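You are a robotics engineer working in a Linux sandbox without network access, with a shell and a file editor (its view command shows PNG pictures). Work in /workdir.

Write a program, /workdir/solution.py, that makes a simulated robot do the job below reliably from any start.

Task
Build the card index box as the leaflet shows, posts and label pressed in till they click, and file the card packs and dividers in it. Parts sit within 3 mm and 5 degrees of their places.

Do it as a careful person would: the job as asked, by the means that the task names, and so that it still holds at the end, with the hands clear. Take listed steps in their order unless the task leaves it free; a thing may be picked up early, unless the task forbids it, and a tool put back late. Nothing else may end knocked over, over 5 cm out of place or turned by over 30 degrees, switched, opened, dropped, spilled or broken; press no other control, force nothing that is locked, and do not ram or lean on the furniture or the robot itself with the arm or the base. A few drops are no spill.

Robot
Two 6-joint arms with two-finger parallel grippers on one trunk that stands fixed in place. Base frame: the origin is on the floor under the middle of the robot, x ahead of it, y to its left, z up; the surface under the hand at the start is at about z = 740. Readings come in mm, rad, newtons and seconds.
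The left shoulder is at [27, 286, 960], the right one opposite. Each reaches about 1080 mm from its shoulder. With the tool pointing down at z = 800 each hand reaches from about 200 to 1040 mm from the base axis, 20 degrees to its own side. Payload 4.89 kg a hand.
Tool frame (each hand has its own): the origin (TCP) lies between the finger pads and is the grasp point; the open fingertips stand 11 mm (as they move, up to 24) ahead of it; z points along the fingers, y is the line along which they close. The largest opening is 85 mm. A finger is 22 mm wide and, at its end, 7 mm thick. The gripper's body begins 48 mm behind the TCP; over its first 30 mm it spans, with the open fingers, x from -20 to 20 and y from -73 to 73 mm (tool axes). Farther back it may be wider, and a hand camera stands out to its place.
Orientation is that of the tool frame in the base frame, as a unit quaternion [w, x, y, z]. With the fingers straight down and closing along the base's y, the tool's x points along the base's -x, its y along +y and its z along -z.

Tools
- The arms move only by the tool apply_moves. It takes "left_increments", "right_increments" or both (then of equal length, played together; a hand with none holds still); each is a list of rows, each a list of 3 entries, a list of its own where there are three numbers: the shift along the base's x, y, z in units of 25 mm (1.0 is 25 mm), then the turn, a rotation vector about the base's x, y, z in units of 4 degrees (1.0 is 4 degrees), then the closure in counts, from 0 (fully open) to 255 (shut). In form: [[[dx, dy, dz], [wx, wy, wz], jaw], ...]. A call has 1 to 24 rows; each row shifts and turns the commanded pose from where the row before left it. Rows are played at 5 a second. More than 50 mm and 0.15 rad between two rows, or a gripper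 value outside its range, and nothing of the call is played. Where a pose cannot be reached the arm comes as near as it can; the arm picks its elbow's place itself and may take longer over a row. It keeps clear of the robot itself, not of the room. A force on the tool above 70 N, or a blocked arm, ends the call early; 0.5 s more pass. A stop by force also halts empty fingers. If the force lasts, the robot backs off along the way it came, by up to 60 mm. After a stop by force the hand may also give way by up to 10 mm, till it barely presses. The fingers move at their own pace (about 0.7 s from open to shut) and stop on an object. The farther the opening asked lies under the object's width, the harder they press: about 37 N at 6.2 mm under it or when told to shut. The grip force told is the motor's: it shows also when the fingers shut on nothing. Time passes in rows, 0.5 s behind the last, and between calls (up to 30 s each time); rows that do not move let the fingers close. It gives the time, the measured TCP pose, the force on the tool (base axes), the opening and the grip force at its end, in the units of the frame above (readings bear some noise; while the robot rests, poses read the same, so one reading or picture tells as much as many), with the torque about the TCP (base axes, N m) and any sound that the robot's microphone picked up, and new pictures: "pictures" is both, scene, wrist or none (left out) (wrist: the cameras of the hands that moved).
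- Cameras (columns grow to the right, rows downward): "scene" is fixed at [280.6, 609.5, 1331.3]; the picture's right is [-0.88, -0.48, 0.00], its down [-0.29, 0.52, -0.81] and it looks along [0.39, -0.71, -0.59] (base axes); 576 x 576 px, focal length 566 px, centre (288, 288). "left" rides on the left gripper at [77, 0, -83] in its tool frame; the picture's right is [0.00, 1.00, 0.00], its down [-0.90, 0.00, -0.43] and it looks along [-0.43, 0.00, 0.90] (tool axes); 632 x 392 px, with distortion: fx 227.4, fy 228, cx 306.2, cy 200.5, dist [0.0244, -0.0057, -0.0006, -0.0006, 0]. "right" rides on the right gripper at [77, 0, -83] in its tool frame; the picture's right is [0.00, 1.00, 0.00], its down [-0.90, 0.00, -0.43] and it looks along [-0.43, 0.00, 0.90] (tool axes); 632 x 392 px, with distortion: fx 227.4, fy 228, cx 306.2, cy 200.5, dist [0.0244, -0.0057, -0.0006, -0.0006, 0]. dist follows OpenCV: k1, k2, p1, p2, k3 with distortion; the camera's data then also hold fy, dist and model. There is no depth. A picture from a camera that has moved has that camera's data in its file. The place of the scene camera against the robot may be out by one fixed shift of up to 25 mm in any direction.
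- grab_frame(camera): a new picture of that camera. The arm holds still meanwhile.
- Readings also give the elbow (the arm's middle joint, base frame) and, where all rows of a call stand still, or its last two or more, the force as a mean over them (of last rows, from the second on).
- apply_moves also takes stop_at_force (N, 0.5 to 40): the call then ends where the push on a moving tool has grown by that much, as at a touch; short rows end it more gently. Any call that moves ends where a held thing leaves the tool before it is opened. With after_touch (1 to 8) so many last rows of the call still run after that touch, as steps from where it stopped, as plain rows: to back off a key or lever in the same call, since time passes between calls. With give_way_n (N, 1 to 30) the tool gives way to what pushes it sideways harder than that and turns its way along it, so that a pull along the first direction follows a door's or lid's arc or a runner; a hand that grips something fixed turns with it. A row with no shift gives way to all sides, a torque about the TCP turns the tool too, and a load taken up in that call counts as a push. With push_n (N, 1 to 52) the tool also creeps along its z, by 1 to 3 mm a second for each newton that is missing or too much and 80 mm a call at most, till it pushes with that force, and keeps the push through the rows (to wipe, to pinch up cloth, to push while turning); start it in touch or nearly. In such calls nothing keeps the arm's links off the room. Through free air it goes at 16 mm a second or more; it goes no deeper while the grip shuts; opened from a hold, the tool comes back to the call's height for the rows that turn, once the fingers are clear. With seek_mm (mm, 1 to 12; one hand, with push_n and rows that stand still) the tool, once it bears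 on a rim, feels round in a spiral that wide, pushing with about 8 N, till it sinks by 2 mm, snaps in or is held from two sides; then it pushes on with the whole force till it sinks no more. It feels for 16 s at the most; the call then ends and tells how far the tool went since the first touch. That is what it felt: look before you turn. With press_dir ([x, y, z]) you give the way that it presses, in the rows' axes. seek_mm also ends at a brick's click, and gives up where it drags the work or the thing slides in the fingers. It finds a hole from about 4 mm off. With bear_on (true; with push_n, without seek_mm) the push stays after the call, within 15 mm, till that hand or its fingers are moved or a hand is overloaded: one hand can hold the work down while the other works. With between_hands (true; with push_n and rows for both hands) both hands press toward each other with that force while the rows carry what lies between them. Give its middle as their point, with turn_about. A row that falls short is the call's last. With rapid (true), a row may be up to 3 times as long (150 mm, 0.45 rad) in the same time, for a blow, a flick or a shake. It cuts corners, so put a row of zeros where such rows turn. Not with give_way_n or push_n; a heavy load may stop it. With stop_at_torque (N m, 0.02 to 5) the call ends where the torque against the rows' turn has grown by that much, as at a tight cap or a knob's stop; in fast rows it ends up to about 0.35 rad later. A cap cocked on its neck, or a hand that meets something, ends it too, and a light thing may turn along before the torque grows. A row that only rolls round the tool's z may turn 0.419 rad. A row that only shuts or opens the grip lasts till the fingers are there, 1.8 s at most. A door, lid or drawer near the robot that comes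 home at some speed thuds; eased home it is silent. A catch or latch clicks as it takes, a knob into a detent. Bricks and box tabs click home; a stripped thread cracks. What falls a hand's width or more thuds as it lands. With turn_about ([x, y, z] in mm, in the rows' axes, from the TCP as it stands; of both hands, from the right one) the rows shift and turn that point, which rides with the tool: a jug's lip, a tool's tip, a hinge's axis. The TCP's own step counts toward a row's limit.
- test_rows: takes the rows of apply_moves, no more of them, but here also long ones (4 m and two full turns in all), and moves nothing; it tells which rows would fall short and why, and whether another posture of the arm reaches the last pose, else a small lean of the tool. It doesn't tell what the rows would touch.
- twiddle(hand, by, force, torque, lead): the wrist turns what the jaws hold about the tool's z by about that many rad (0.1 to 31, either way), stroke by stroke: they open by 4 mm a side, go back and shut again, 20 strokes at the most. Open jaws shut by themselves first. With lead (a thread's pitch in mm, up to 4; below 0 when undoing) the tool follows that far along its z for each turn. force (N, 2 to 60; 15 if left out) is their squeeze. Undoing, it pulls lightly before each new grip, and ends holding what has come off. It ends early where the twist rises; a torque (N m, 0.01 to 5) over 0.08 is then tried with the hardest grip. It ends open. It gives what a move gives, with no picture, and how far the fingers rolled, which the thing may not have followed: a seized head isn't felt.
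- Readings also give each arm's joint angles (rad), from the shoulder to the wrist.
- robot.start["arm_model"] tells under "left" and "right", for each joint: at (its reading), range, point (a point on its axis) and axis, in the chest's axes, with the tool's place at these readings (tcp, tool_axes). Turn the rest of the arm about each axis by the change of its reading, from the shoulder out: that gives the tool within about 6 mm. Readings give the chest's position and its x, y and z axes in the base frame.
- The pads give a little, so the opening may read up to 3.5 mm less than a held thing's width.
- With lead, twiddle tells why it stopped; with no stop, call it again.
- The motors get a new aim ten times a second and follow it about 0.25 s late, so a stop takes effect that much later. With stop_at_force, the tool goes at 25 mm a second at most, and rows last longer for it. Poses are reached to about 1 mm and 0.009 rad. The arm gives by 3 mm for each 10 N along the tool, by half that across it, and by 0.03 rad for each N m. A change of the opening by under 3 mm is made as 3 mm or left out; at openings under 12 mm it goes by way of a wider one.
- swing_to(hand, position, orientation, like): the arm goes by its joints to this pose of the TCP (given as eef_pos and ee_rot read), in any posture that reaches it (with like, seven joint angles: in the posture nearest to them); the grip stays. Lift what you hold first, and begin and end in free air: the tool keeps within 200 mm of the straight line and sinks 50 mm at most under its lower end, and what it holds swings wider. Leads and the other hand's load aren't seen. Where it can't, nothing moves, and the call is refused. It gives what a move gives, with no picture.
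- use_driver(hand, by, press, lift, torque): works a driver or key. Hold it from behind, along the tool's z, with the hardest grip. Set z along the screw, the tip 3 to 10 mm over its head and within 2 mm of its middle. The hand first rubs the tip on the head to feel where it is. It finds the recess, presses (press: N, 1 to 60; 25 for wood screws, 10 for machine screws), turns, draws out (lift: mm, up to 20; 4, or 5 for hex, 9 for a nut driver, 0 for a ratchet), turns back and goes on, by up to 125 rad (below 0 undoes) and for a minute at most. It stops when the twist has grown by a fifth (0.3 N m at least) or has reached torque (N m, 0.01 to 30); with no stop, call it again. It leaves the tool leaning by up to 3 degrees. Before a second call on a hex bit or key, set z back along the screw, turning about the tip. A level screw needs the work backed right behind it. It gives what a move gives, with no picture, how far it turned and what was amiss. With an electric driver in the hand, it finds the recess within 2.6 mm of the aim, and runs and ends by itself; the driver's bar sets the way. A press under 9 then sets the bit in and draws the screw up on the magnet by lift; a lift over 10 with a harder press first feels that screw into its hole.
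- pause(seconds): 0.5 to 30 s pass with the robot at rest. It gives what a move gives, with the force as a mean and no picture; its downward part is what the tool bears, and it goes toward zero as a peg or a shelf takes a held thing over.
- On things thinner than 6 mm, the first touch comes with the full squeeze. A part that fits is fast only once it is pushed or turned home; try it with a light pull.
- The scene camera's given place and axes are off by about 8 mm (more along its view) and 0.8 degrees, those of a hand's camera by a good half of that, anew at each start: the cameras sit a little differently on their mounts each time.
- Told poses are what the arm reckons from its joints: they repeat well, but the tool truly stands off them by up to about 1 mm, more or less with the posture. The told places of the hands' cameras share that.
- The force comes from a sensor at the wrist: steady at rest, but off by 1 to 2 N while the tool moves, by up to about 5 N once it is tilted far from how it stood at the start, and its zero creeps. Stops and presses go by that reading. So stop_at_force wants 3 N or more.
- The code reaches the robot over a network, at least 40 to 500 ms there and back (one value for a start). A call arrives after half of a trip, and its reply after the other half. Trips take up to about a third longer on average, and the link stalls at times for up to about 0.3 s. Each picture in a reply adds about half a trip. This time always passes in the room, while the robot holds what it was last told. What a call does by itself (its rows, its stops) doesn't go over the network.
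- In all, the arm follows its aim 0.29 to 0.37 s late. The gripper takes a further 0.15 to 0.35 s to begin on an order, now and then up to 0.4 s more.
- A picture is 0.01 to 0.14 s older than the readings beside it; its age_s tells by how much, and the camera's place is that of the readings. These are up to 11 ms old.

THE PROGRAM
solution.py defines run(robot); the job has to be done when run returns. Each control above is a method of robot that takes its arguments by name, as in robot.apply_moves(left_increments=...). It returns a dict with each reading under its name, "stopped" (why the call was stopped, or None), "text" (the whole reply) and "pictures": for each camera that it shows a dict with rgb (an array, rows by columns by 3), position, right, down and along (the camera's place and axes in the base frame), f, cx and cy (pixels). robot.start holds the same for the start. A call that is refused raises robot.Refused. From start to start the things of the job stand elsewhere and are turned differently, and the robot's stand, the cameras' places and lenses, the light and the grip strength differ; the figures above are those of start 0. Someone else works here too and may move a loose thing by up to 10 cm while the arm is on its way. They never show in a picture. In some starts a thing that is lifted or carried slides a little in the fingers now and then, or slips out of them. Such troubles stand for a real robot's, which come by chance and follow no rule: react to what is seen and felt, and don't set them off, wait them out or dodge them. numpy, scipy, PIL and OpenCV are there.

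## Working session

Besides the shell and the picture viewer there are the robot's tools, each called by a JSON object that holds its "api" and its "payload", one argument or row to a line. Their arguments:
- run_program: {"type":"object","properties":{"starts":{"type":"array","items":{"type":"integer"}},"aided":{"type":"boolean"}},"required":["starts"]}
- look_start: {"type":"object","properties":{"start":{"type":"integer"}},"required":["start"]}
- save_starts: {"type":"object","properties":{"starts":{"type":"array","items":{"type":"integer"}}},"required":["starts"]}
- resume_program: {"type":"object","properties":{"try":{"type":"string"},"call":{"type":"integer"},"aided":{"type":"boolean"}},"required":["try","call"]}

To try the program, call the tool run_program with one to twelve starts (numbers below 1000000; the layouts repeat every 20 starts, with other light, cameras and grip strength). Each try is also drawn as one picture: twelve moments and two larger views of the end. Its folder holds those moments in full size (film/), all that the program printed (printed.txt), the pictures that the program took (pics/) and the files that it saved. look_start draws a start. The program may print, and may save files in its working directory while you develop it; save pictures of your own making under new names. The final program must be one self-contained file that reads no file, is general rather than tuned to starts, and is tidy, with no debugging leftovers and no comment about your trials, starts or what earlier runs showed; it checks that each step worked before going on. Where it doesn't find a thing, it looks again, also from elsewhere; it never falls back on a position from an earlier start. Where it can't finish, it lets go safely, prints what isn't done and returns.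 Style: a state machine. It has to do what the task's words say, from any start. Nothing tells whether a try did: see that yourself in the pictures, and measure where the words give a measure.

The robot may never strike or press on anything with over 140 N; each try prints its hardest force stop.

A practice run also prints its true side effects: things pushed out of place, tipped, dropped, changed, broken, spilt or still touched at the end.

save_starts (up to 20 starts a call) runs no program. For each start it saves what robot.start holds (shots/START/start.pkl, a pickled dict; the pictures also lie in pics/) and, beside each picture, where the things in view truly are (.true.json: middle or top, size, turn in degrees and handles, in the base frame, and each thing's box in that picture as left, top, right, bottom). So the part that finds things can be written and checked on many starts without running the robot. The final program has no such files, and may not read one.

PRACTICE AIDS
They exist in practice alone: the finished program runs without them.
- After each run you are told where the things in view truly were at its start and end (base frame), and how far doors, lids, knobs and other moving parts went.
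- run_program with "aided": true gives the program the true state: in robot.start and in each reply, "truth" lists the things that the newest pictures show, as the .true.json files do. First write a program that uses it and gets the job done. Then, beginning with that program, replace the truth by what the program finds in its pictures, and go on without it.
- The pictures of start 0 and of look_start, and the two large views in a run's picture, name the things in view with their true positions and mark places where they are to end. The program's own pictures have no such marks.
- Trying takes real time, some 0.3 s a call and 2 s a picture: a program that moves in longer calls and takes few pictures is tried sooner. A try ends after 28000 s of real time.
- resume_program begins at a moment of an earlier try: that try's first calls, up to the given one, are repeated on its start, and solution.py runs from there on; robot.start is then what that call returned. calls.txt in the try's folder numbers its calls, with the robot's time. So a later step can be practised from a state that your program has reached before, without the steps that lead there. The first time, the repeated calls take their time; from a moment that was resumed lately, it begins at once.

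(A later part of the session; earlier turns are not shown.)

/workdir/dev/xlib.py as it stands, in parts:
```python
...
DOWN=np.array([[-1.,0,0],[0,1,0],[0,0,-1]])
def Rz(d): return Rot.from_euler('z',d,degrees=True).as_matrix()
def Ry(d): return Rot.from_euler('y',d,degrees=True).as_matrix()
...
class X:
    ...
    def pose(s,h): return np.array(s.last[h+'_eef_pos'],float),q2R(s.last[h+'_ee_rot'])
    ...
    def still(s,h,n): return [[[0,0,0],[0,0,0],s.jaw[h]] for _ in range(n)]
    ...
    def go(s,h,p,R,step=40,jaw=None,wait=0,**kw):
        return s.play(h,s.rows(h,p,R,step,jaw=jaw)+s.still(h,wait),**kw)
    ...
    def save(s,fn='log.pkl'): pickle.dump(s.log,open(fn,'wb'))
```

View /workdir/pics/a.png

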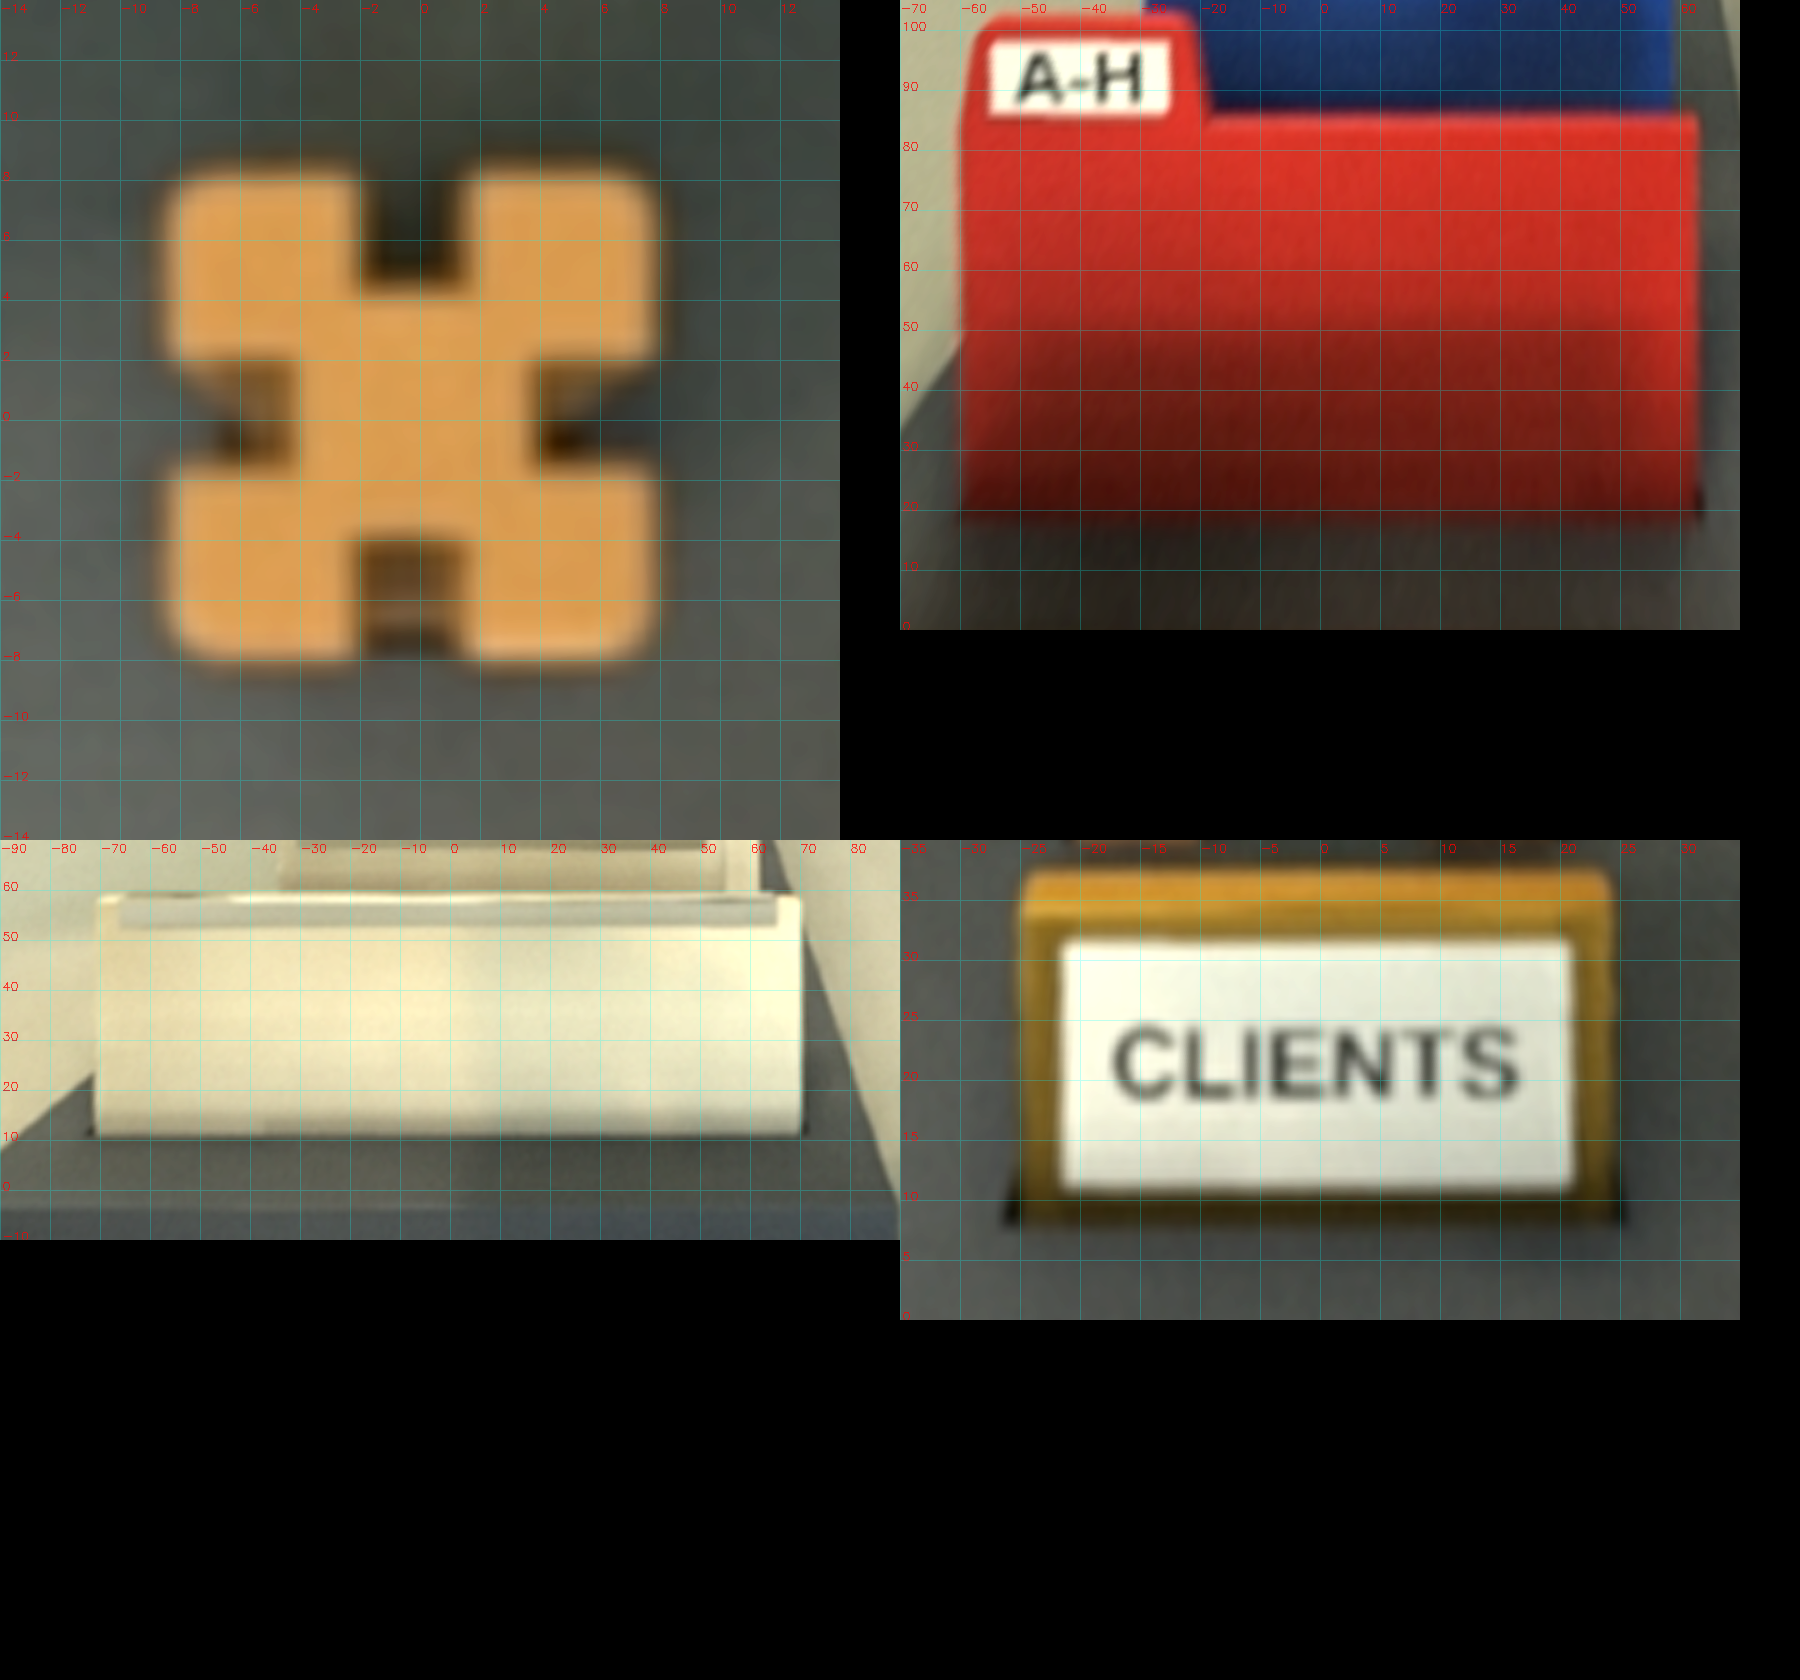

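View /workdir/pics/b.png

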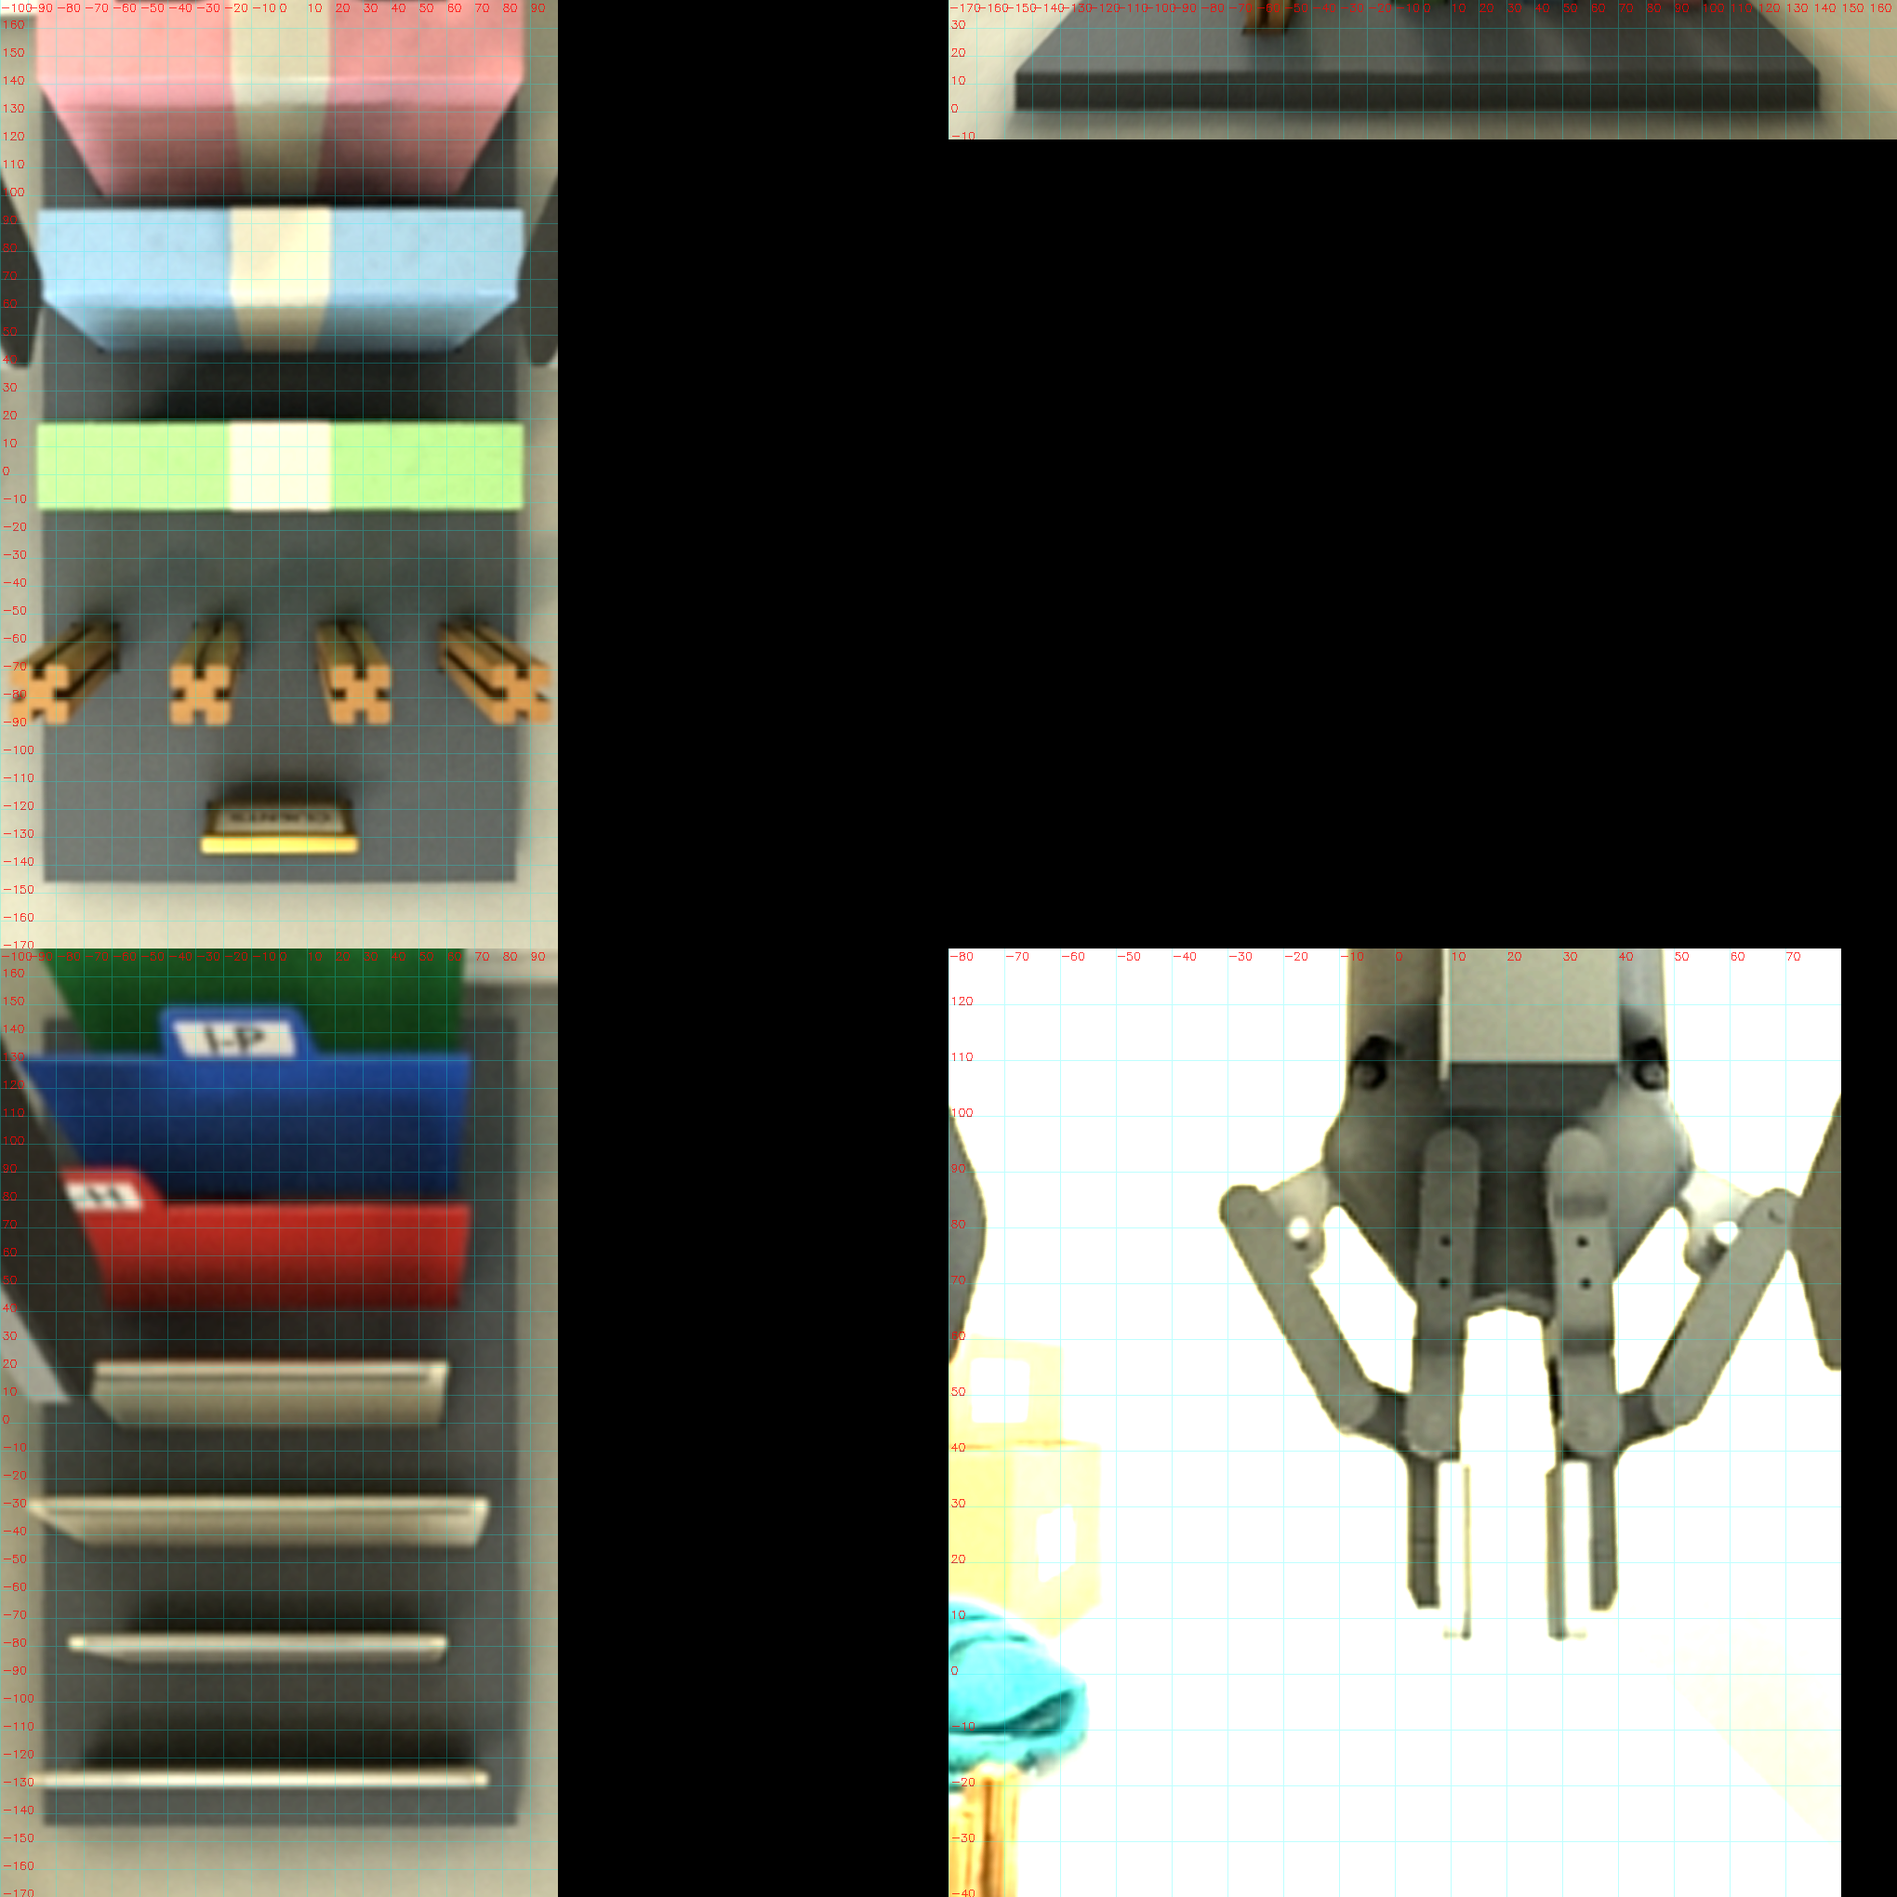

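```bash
cd /workdir; cat dev/xlib.py > solution.py; cat >> solution.py <<'EOF'
def run(robot):
    x=X(robot); h='right'
    def rep(n):
        p,R=x.pose(h); print(n,'t',x.last['time_s'],p,x.last[h+'_ee_rot'],x.last[h+'_wrist_force'],x.last[h+'_ft_torque'],x.last['stopped'])
    def rel(d,n=1,wait=0,**kw):
        x.last=robot.apply_moves(right_increments=[[list(np.array(d)/n/25),[0,0,0],x.jaw[h]]]*n+x.still(h,wait),**kw); rep((d,n,wait,kw))
    x.go(h,[450,-50,790],DOWN,jaw=245,wait=3); rep('start')
    for k in range(5): rel([0.1,0,0])
    for k in range(4): rel([0,-0.2,0],wait=2)
    for k in range(4): rel([0,0,-3])
    rel([0,0,0],2)
    rel([0,0,-20],20,stop_at_force=3); print(x.last['text'])
    rel([0,0,0],3)
    rel([0,0,-3],3)
    rel([0,0,0],3)
    rel([0,0,-2],3)
    rel([0,0,0],3)
    rel([0,0,8],3)
    rel([0,0,-8],20,stop_at_force=3)
    rel([0,0,0],3)
    rel([0,0,3],1)
    rel([0,0,-5],24,stop_at_force=3)
    rel([0,0,0],3)
    rel([0,0,0],6,push_n=10); print(x.last['text'])
    rel([0,0,0],3)
    rel([0,0,0],6,push_n=8,seek_mm=2); print(x.last['text'])
    rel([0,0,0],3)
    rel([0,0,20],1)
EOF
```

```text
(no output)
```

{"api": "run_program", "payload": {
  "starts": [0]
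}}

```text
start 0: the program ran to its end; ended at 68 s after 32 calls; force stops 0; side effects: none; picture: runs/006_start0/film.png
truly, at the start (base frame, mm): index box base middle [601.0, 23.0, 748.0], turned -134.0 degrees; long box panel middle [530.0, 255.0, 775.0], turned -90.0 degrees; short box panel middle [572.0, 255.0, 775.0], turned -90.0 degrees; long box panel middle [614.0, 255.0, 775.0], turned -90.0 degrees; short box panel middle [656.0, 255.0, 775.0], turned -90.0 degrees; red divider middle [695.0, 255.0, 795.0], turned -90.0 degrees; blue divider middle [737.0, 255.0, 795.0], turned -90.0 degrees; green divider middle [779.0, 255.0, 795.0], turned -90.0 degrees; pink card pack middle [769.0, -215.0, 784.0], turned -90.0 degrees; blue card pack middle [713.0, -215.0, 784.0], turned -90.0 degrees; green card pack middle [657.0, -215.0, 784.0], turned -90.0 degrees; grooved corner post middle [595.0, -149.0, 780.0], turned -90.0 degrees; grooved corner post middle [595.0, -193.0, 780.0], turned -90.0 degrees; grooved corner post middle [595.0, -237.0, 780.0], turned -90.0 degrees; grooved corner post middle [595.0, -281.0, 780.0], turned -90.0 degrees; brass label holder middle [537.0, -215.0, 763.0], turned -90.0 degrees
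truly, at the end (base frame, mm): index box base middle [601.0, 23.0, 748.0], turned -134.0 degrees; long box panel middle [530.0, 255.0, 775.0], turned -90.0 degrees; short box panel middle [572.0, 255.0, 775.0], turned -90.0 degrees; long box panel middle [614.0, 255.0, 775.0], turned -90.0 degrees; short box panel middle [656.0, 255.0, 775.0], turned -90.0 degrees; red divider middle [695.0, 255.0, 795.0], turned -90.0 degrees; blue divider middle [737.0, 255.0, 795.0], turned -90.0 degrees; green divider middle [779.0, 255.0, 795.0], turned -90.0 degrees; pink card pack middle [769.0, -215.0, 784.0], turned -90.0 degrees; blue card pack middle [713.0, -215.0, 784.0], turned -90.0 degrees; green card pack middle [657.0, -215.0, 784.0], turned -90.0 degrees; grooved corner post middle [595.0, -149.0, 780.0], turned -90.0 degrees; grooved corner post middle [595.0, -193.0, 780.0], turned -90.0 degrees; grooved corner post middle [595.0, -237.0, 780.0], turned -90.0 degrees; grooved corner post middle [595.0, -281.0, 780.0], turned -90.0 degrees; brass label holder middle [537.0, -215.0, 763.0], turned -90.0 degrees
, 0, {}) t 44.3 [450.8 -51.1 763.9] [-0.002, 0.0, 1.0, -0.001] [-0.6, 0.1, 1.0] [-0.02, -0.09, 0.0] None
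([0, 0, 0], 6, 0, {'push_n': 10}) t 46.4 [450.8 -51.1 763.8] [-0.001, 0.0, 1.0, -0.001] [-2.7, -1.1, 8.4] [-0.07, -0.1, -0.01] None
time_s: 46.4
left_eef_pos: [535.6, 165.5, 1060.4]
left_ee_rot: [0.001, 0.0, 1.0, 0.0]
left_wrist_force: [0.0, -0.3, -0.2]
left_mean force: [0.01, -0.09, -0.01]
left_ft_torque: [0.05, 0.02, -0.01]
left_finger_gap: 85.1
left_gripper_force: 0.0
left_joint angles: [0.241, 0.091, 0.0, 1.688, 1.78, 1.571, 0.241]
left_elbow: [95.9, 404.1, 1383.1]
right_eef_pos: [450.8, -51.1, 763.8]
right_ee_rot: [-0.001, 0.0, 1.0, -0.001]
right_wrist_force: [-2.7, -1.1, 8.4]
right_mean force: [-2.92, -1.23, 9.02]
right_ft_torque: [-0.07, -0.1, -0.01]
right_finger_gap: 2.8
right_gripper_force: 0.0
right_joint angles: [0.504, 0.501, 0.0, 2.054, 2.553, 1.571, 0.504]
right_elbow: [234.8, -315.0, 1332.9]
right joints allow a turn about the tool's z of: [2.443, -3.491]
chest position: [-0.0, 0.1, 959.9]
chest axes: [[1.0, 0.0, 0.0002], [0.0, 1.0, 0.0], [-0.0002, 0.0, 1.0]]
([0, 0, 0], 3, 0, {}) t 47.9 [450.8 -51.1 763.8] [-0.001, 0.0, 1.0, -0.001] [-2.7, -1.0, 8.3] [-0.08, -0.1, 0.0] None
([0, 0, 0], 6, 0, {'push_n': 8, 'seek_mm': 2}) t 64.9 [449.2 -50.5 764.1] [0.002, 0.009, 1.0, 0.001] [2.3, -3.9, 8.6] [-0.04, 0.08, 0.04] None
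time_s: 64.9
left_eef_pos: [535.7, 165.5, 1060.4]
left_ee_rot: [0.0, 0.0, 1.0, 0.0]
left_wrist_force: [0.4, -0.2, 0.1]
left_mean force: [0.1, -0.13, 0.0]
left_ft_torque: [0.03, 0.05, 0.0]
left_finger_gap: 85.1
left_gripper_force: 0.0
left_joint angles: [0.239, 0.091, 0.0, 1.688, 1.78, 1.571, 0.241]
left_elbow: [95.9, 404.1, 1383.1]
right_eef_pos: [449.2, -50.5, 764.1]
right_ee_rot: [0.002, 0.009, 1.0, 0.001]
right_wrist_force: [2.3, -3.9, 8.6]
right_mean force: [-0.36, -0.35, 8.08]
right_ft_torque: [-0.04, 0.08, 0.04]
right_finger_gap: 3.2
right_gripper_force: 0.5
right_joint angles: [0.508, 0.499, 0.0, 2.061, 2.564, 1.571, 0.525]
right_elbow: [234.1, -314.8, 1333.2]
right joints allow a turn about the tool's z of: [2.443, -3.491]
the right tool went since the first touch: [-1.6, 0.7, 0.0]
chest position: [-0.0, 0.1, 959.9]
chest axes: [[1.0, 0.0, 0.0001], [0.0, 1.0, 0.0], [-0.0001, 0.0, 1.0]]
([0, 0, 0], 3, 0, {}) t 66.4 [449.2 -50.5 764.1] [0.002, 0.009, 1.0, 0.001] [2.6, -4.3, 8.5] [-0.06, 0.11, 0.04] None
([0, 0, 20], 1, 0, {}) t 67.5 [448.4 -49.7 780.6] [0.002, 0.0, 1.0, 0.001] [-0.5, -0.1, -0.2] [0.03, -0.08, -0.01] None
```

```bash
cd /workdir; grep -v '^left\|^chest\|^right_\(j\|el\|fi\|gr\|ee\)' runs/006_start0/printed.txt | head -60
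```

```text
start t 3.4 [449.6 -49.5 790.4] [-0.002, 0.0, 1.0, -0.001] [0.0, 0.0, -0.1] [-0.02, 0.01, 0.01] None
([0.1, 0, 0], 1, 0, {}) t 4.6 [449.7 -49.6 790.5] [-0.002, 0.0, 1.0, -0.001] [-0.2, -0.1, -0.1] [-0.01, -0.02, 0.01] None
([0.1, 0, 0], 1, 0, {}) t 5.7 [449.7 -49.6 790.5] [-0.002, 0.0, 1.0, -0.001] [-0.2, 0.0, -0.1] [-0.02, -0.02, 0.02] None
([0.1, 0, 0], 1, 0, {}) t 6.8 [449.7 -49.6 790.5] [-0.002, 0.0, 1.0, -0.001] [0.0, -0.1, 0.0] [0.01, 0.01, 0.01] None
([0.1, 0, 0], 1, 0, {}) t 7.9 [449.7 -49.6 790.5] [-0.002, 0.0, 1.0, -0.001] [0.1, -0.2, -0.2] [0.02, 0.02, 0.01] None
([0.1, 0, 0], 1, 0, {}) t 9.0 [449.7 -49.6 790.5] [-0.002, 0.0, 1.0, -0.001] [-0.2, -0.1, -0.1] [0.0, -0.02, 0.01] None
([0, -0.2, 0], 1, 2, {}) t 10.6 [451.2 -50.3 790.3] [-0.002, 0.0, 1.0, -0.001] [-0.1, -0.5, 0.2] [0.05, -0.01, 0.01] None
([0, -0.2, 0], 1, 2, {}) t 12.0 [451.1 -50.3 790.4] [-0.002, 0.0, 1.0, -0.001] [-0.4, -0.2, 0.2] [0.01, -0.05, 0.02] None
([0, -0.2, 0], 1, 2, {}) t 13.5 [450.2 -50.7 790.4] [-0.002, 0.001, 1.0, -0.001] [0.0, -0.4, -0.1] [0.04, 0.0, 0.0] None
([0, -0.2, 0], 1, 2, {}) t 15.1 [450.2 -50.7 790.4] [-0.002, 0.0, 1.0, -0.001] [0.0, -0.4, 0.1] [0.05, 0.01, 0.0] None
([0, 0, -3], 1, 0, {}) t 16.2 [450.1 -50.7 787.3] [-0.002, 0.0, 1.0, -0.001] [0.0, -0.5, 0.3] [0.06, -0.02, 0.01] None
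([0, 0, -3], 1, 0, {}) t 17.3 [450.3 -50.9 784.3] [-0.002, 0.0, 1.0, -0.001] [0.2, -0.4, -0.1] [0.04, 0.02, 0.0] None
([0, 0, -3], 1, 0, {}) t 18.4 [450.3 -50.7 781. ] [-0.002, 0.0, 1.0, -0.001] [0.5, -0.3, 1.1] [0.06, 0.09, 0.01] None
([0, 0, -3], 1, 0, {}) t 19.4 [450.1 -50.5 777.9] [-0.002, 0.0, 1.0, -0.001] [-0.5, 0.1, -0.1] [-0.01, -0.07, 0.02] None
([0, 0, 0], 2, 0, {}) t 20.7 [450.2 -50.5 778. ] [-0.002, 0.0, 1.0, -0.001] [-0.6, 0.2, -0.2] [-0.02, -0.08, 0.02] None
([0, 0, -20], 20, 0, {'stop_at_force': 3}) t 24.8 [450.5 -50.5 764.1] [-0.002, 0.0, 1.0, -0.001] [0.1, 0.2, 0.3] [-0.04, -0.01, 0.01] stopped in row 16 (right hand): the force on the tool changed by as much as was asked; the commanded pose now lies on the row's line, as far along as the tool got
time_s: 24.8
right_wrist_force: [0.1, 0.2, 0.3]
right_ft_torque: [-0.04, -0.01, 0.01]
right joints allow a turn about the tool's z of: [2.443, -3.491]
stopped in row 16 (right hand): the force on the tool changed by as much as was asked; the commanded pose now lies on the row's line, as far along as the tool got
([0, 0, 0], 3, 0, {}) t 26.3 [450.5 -50.5 764.1] [-0.002, 0.0, 1.0, -0.001] [0.0, 0.2, 0.0] [-0.03, -0.01, 0.02] None
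([0, 0, -3], 3, 0, {}) t 27.8 [450.5 -50.5 764. ] [-0.001, 0.0, 1.0, -0.001] [-2.1, -1.0, 7.8] [-0.06, -0.03, 0.02] None
([0, 0, 0], 3, 0, {}) t 29.2 [450.5 -50.5 764. ] [-0.001, 0.0, 1.0, -0.001] [-1.9, -1.2, 7.6] [-0.03, -0.01, 0.03] None
([0, 0, -2], 3, 0, {}) t 30.7 [450.5 -50.4 764. ] [-0.001, 0.0, 1.0, -0.001] [-3.3, -1.9, 13.1] [-0.1, 0.02, 0.02] None
([0, 0, 0], 3, 0, {}) t 32.2 [450.5 -50.4 764. ] [-0.001, 0.0, 1.0, -0.001] [-3.1, -2.1, 12.7] [-0.07, 0.04, 0.01] None
([0, 0, 8], 3, 0, {}) t 33.6 [450.4 -50.4 767. ] [-0.002, 0.0, 1.0, -0.001] [0.2, -0.2, 0.2] [0.04, 0.05, 0.03] None
([0, 0, -8], 20, 0, {'stop_at_force': 3}) t 36.3 [450.8 -51.3 764.1] [-0.002, 0.0, 1.0, -0.001] [-0.6, -0.4, 1.3] [0.07, -0.04, 0.01] stopped in row 9 (right hand): the force on the tool changed by as much as was asked; the commanded pose now lies on the row's line, as far along as the tool got
([0, 0, 0], 3, 0, {}) t 37.8 [450.8 -51.3 764.1] [-0.002, 0.0, 1.0, -0.001] [-0.3, -0.8, 1.1] [0.13, 0.0, 0.01] None
([0, 0, 3], 1, 0, {}) t 38.8 [450.8 -51.1 767.3] [-0.002, 0.0, 1.0, -0.001] [-0.2, -0.3, -1.1] [0.03, -0.02, 0.0] None
([0, 0, -5], 24, 0, {'stop_at_force': 3}) t 42.8 [450.8 -51.1 763.9] [-0.002, 0.0, 1.0, -0.001] [-1.0, 0.1, 0.5] [-0.01, -0.13, -0.01] stopped in row 16 (right hand): the force on the tool changed by as much as was asked; the commanded pose now lies on the row's line, as far along as the tool got
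([0, 0, 0], 3, 0, {}) t 44.3 [450.8 -51.1 763.9] [-0.002, 0.0, 1.0, -0.001] [-0.6, 0.1, 1.0] [-0.02, -0.09, 0.0] None
([0, 0, 0], 6, 0, {'push_n': 10}) t 46.4 [450.8 -51.1 763.8] [-0.001, 0.0, 1.0, -0.001] [-2.7, -1.1, 8.4] [-0.07, -0.1, -0.01] None
time_s: 46.4
right_wrist_force: [-2.7, -1.1, 8.4]
right_mean force: [-2.92, -1.23, 9.02]
right_ft_torque: [-0.07, -0.1, -0.01]
right joints allow a turn about the tool's z of: [2.443, -3.491]
([0, 0, 0], 3, 0, {}) t 47.9 [450.8 -51.1 763.8] [-0.001, 0.0, 1.0, -0.001] [-2.7, -1.0, 8.3] [-0.08, -0.1, 0.0] None
([0, 0, 0], 6, 0, {'push_n': 8, 'seek_mm': 2}) t 64.9 [449.2 -50.5 764.1] [0.002, 0.009, 1.0, 0.001] [2.3, -3.9, 8.6] [-0.04, 0.08, 0.04] None
time_s: 64.9
right_wrist_force: [2.3, -3.9, 8.6]
right_mean force: [-0.36, -0.35, 8.08]
right_ft_torque: [-0.04, 0.08, 0.04]
right joints allow a turn about the tool's z of: [2.443, -3.491]
the right tool went since the first touch: [-1.6, 0.7, 0.0]
([0, 0, 0], 3, 0, {}) t 66.4 [449.2 -50.5 764.1] [0.002, 0.009, 1.0, 0.001] [2.6, -4.3, 8.5] [-0.06, 0.11, 0.04] None
([0, 0, 20], 1, 0, {}) t 67.5 [448.4 -49.7 780.6] [0.002, 0.0, 1.0, 0.001] [-0.5, -0.1, -0.2] [0.03, -0.08, -0.01] None
```

```bash
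cd /workdir; cat dev/xlib.py > solution.py; cat >> solution.py <<'EOF'
def run(robot):
    x=X(robot)
    def shot(h,name):
        x.log.append((name,h,x.last,x.last,dict(x.cmd)))
    R=Ry(12)@DOWN
    for h,y in (('left',210),('right',-210)):
        x.go(h,np.array([680,y,1140])-R@[77,0,-83],R,wait=1,pictures='wrist'); shot(h,'survey')
    b=[t for l in x.log for t in l[2]['truth'] if t['name']=='index box base'][0]
    for h,o,s in (('right','left',1),('left','right',-1)):
        x.go(o,[480,s*430,1020],DOWN)
        c=np.array(b['centre'][:2]+[756])
        x.go(h,c+[0,0,230],DOWN)
        for yaw,tilt in ((0,0),(85,18),(85,-12),(0,18),(-85,-12),(-85,18)):
            R=Rz(yaw)@Ry(tilt)@DOWN
            d=np.array([-np.sin(np.radians(12)),0,np.cos(np.radians(12))])*190+[77,0,-83]
            x.go(h,c-R@d,R,wait=1,pictures='wrist'); shot(h,'cal')
            b=([t for t in x.last['truth'] if t['name']=='index box base']+[b])[0]; c=np.array(b['centre'][:2]+[756])
        x.go(h,c+[0,0,230],DOWN)
    x.log.append(('start','scene',robot.start,robot.start,None))
    x.save()
EOF
```

```text
(no output)
```

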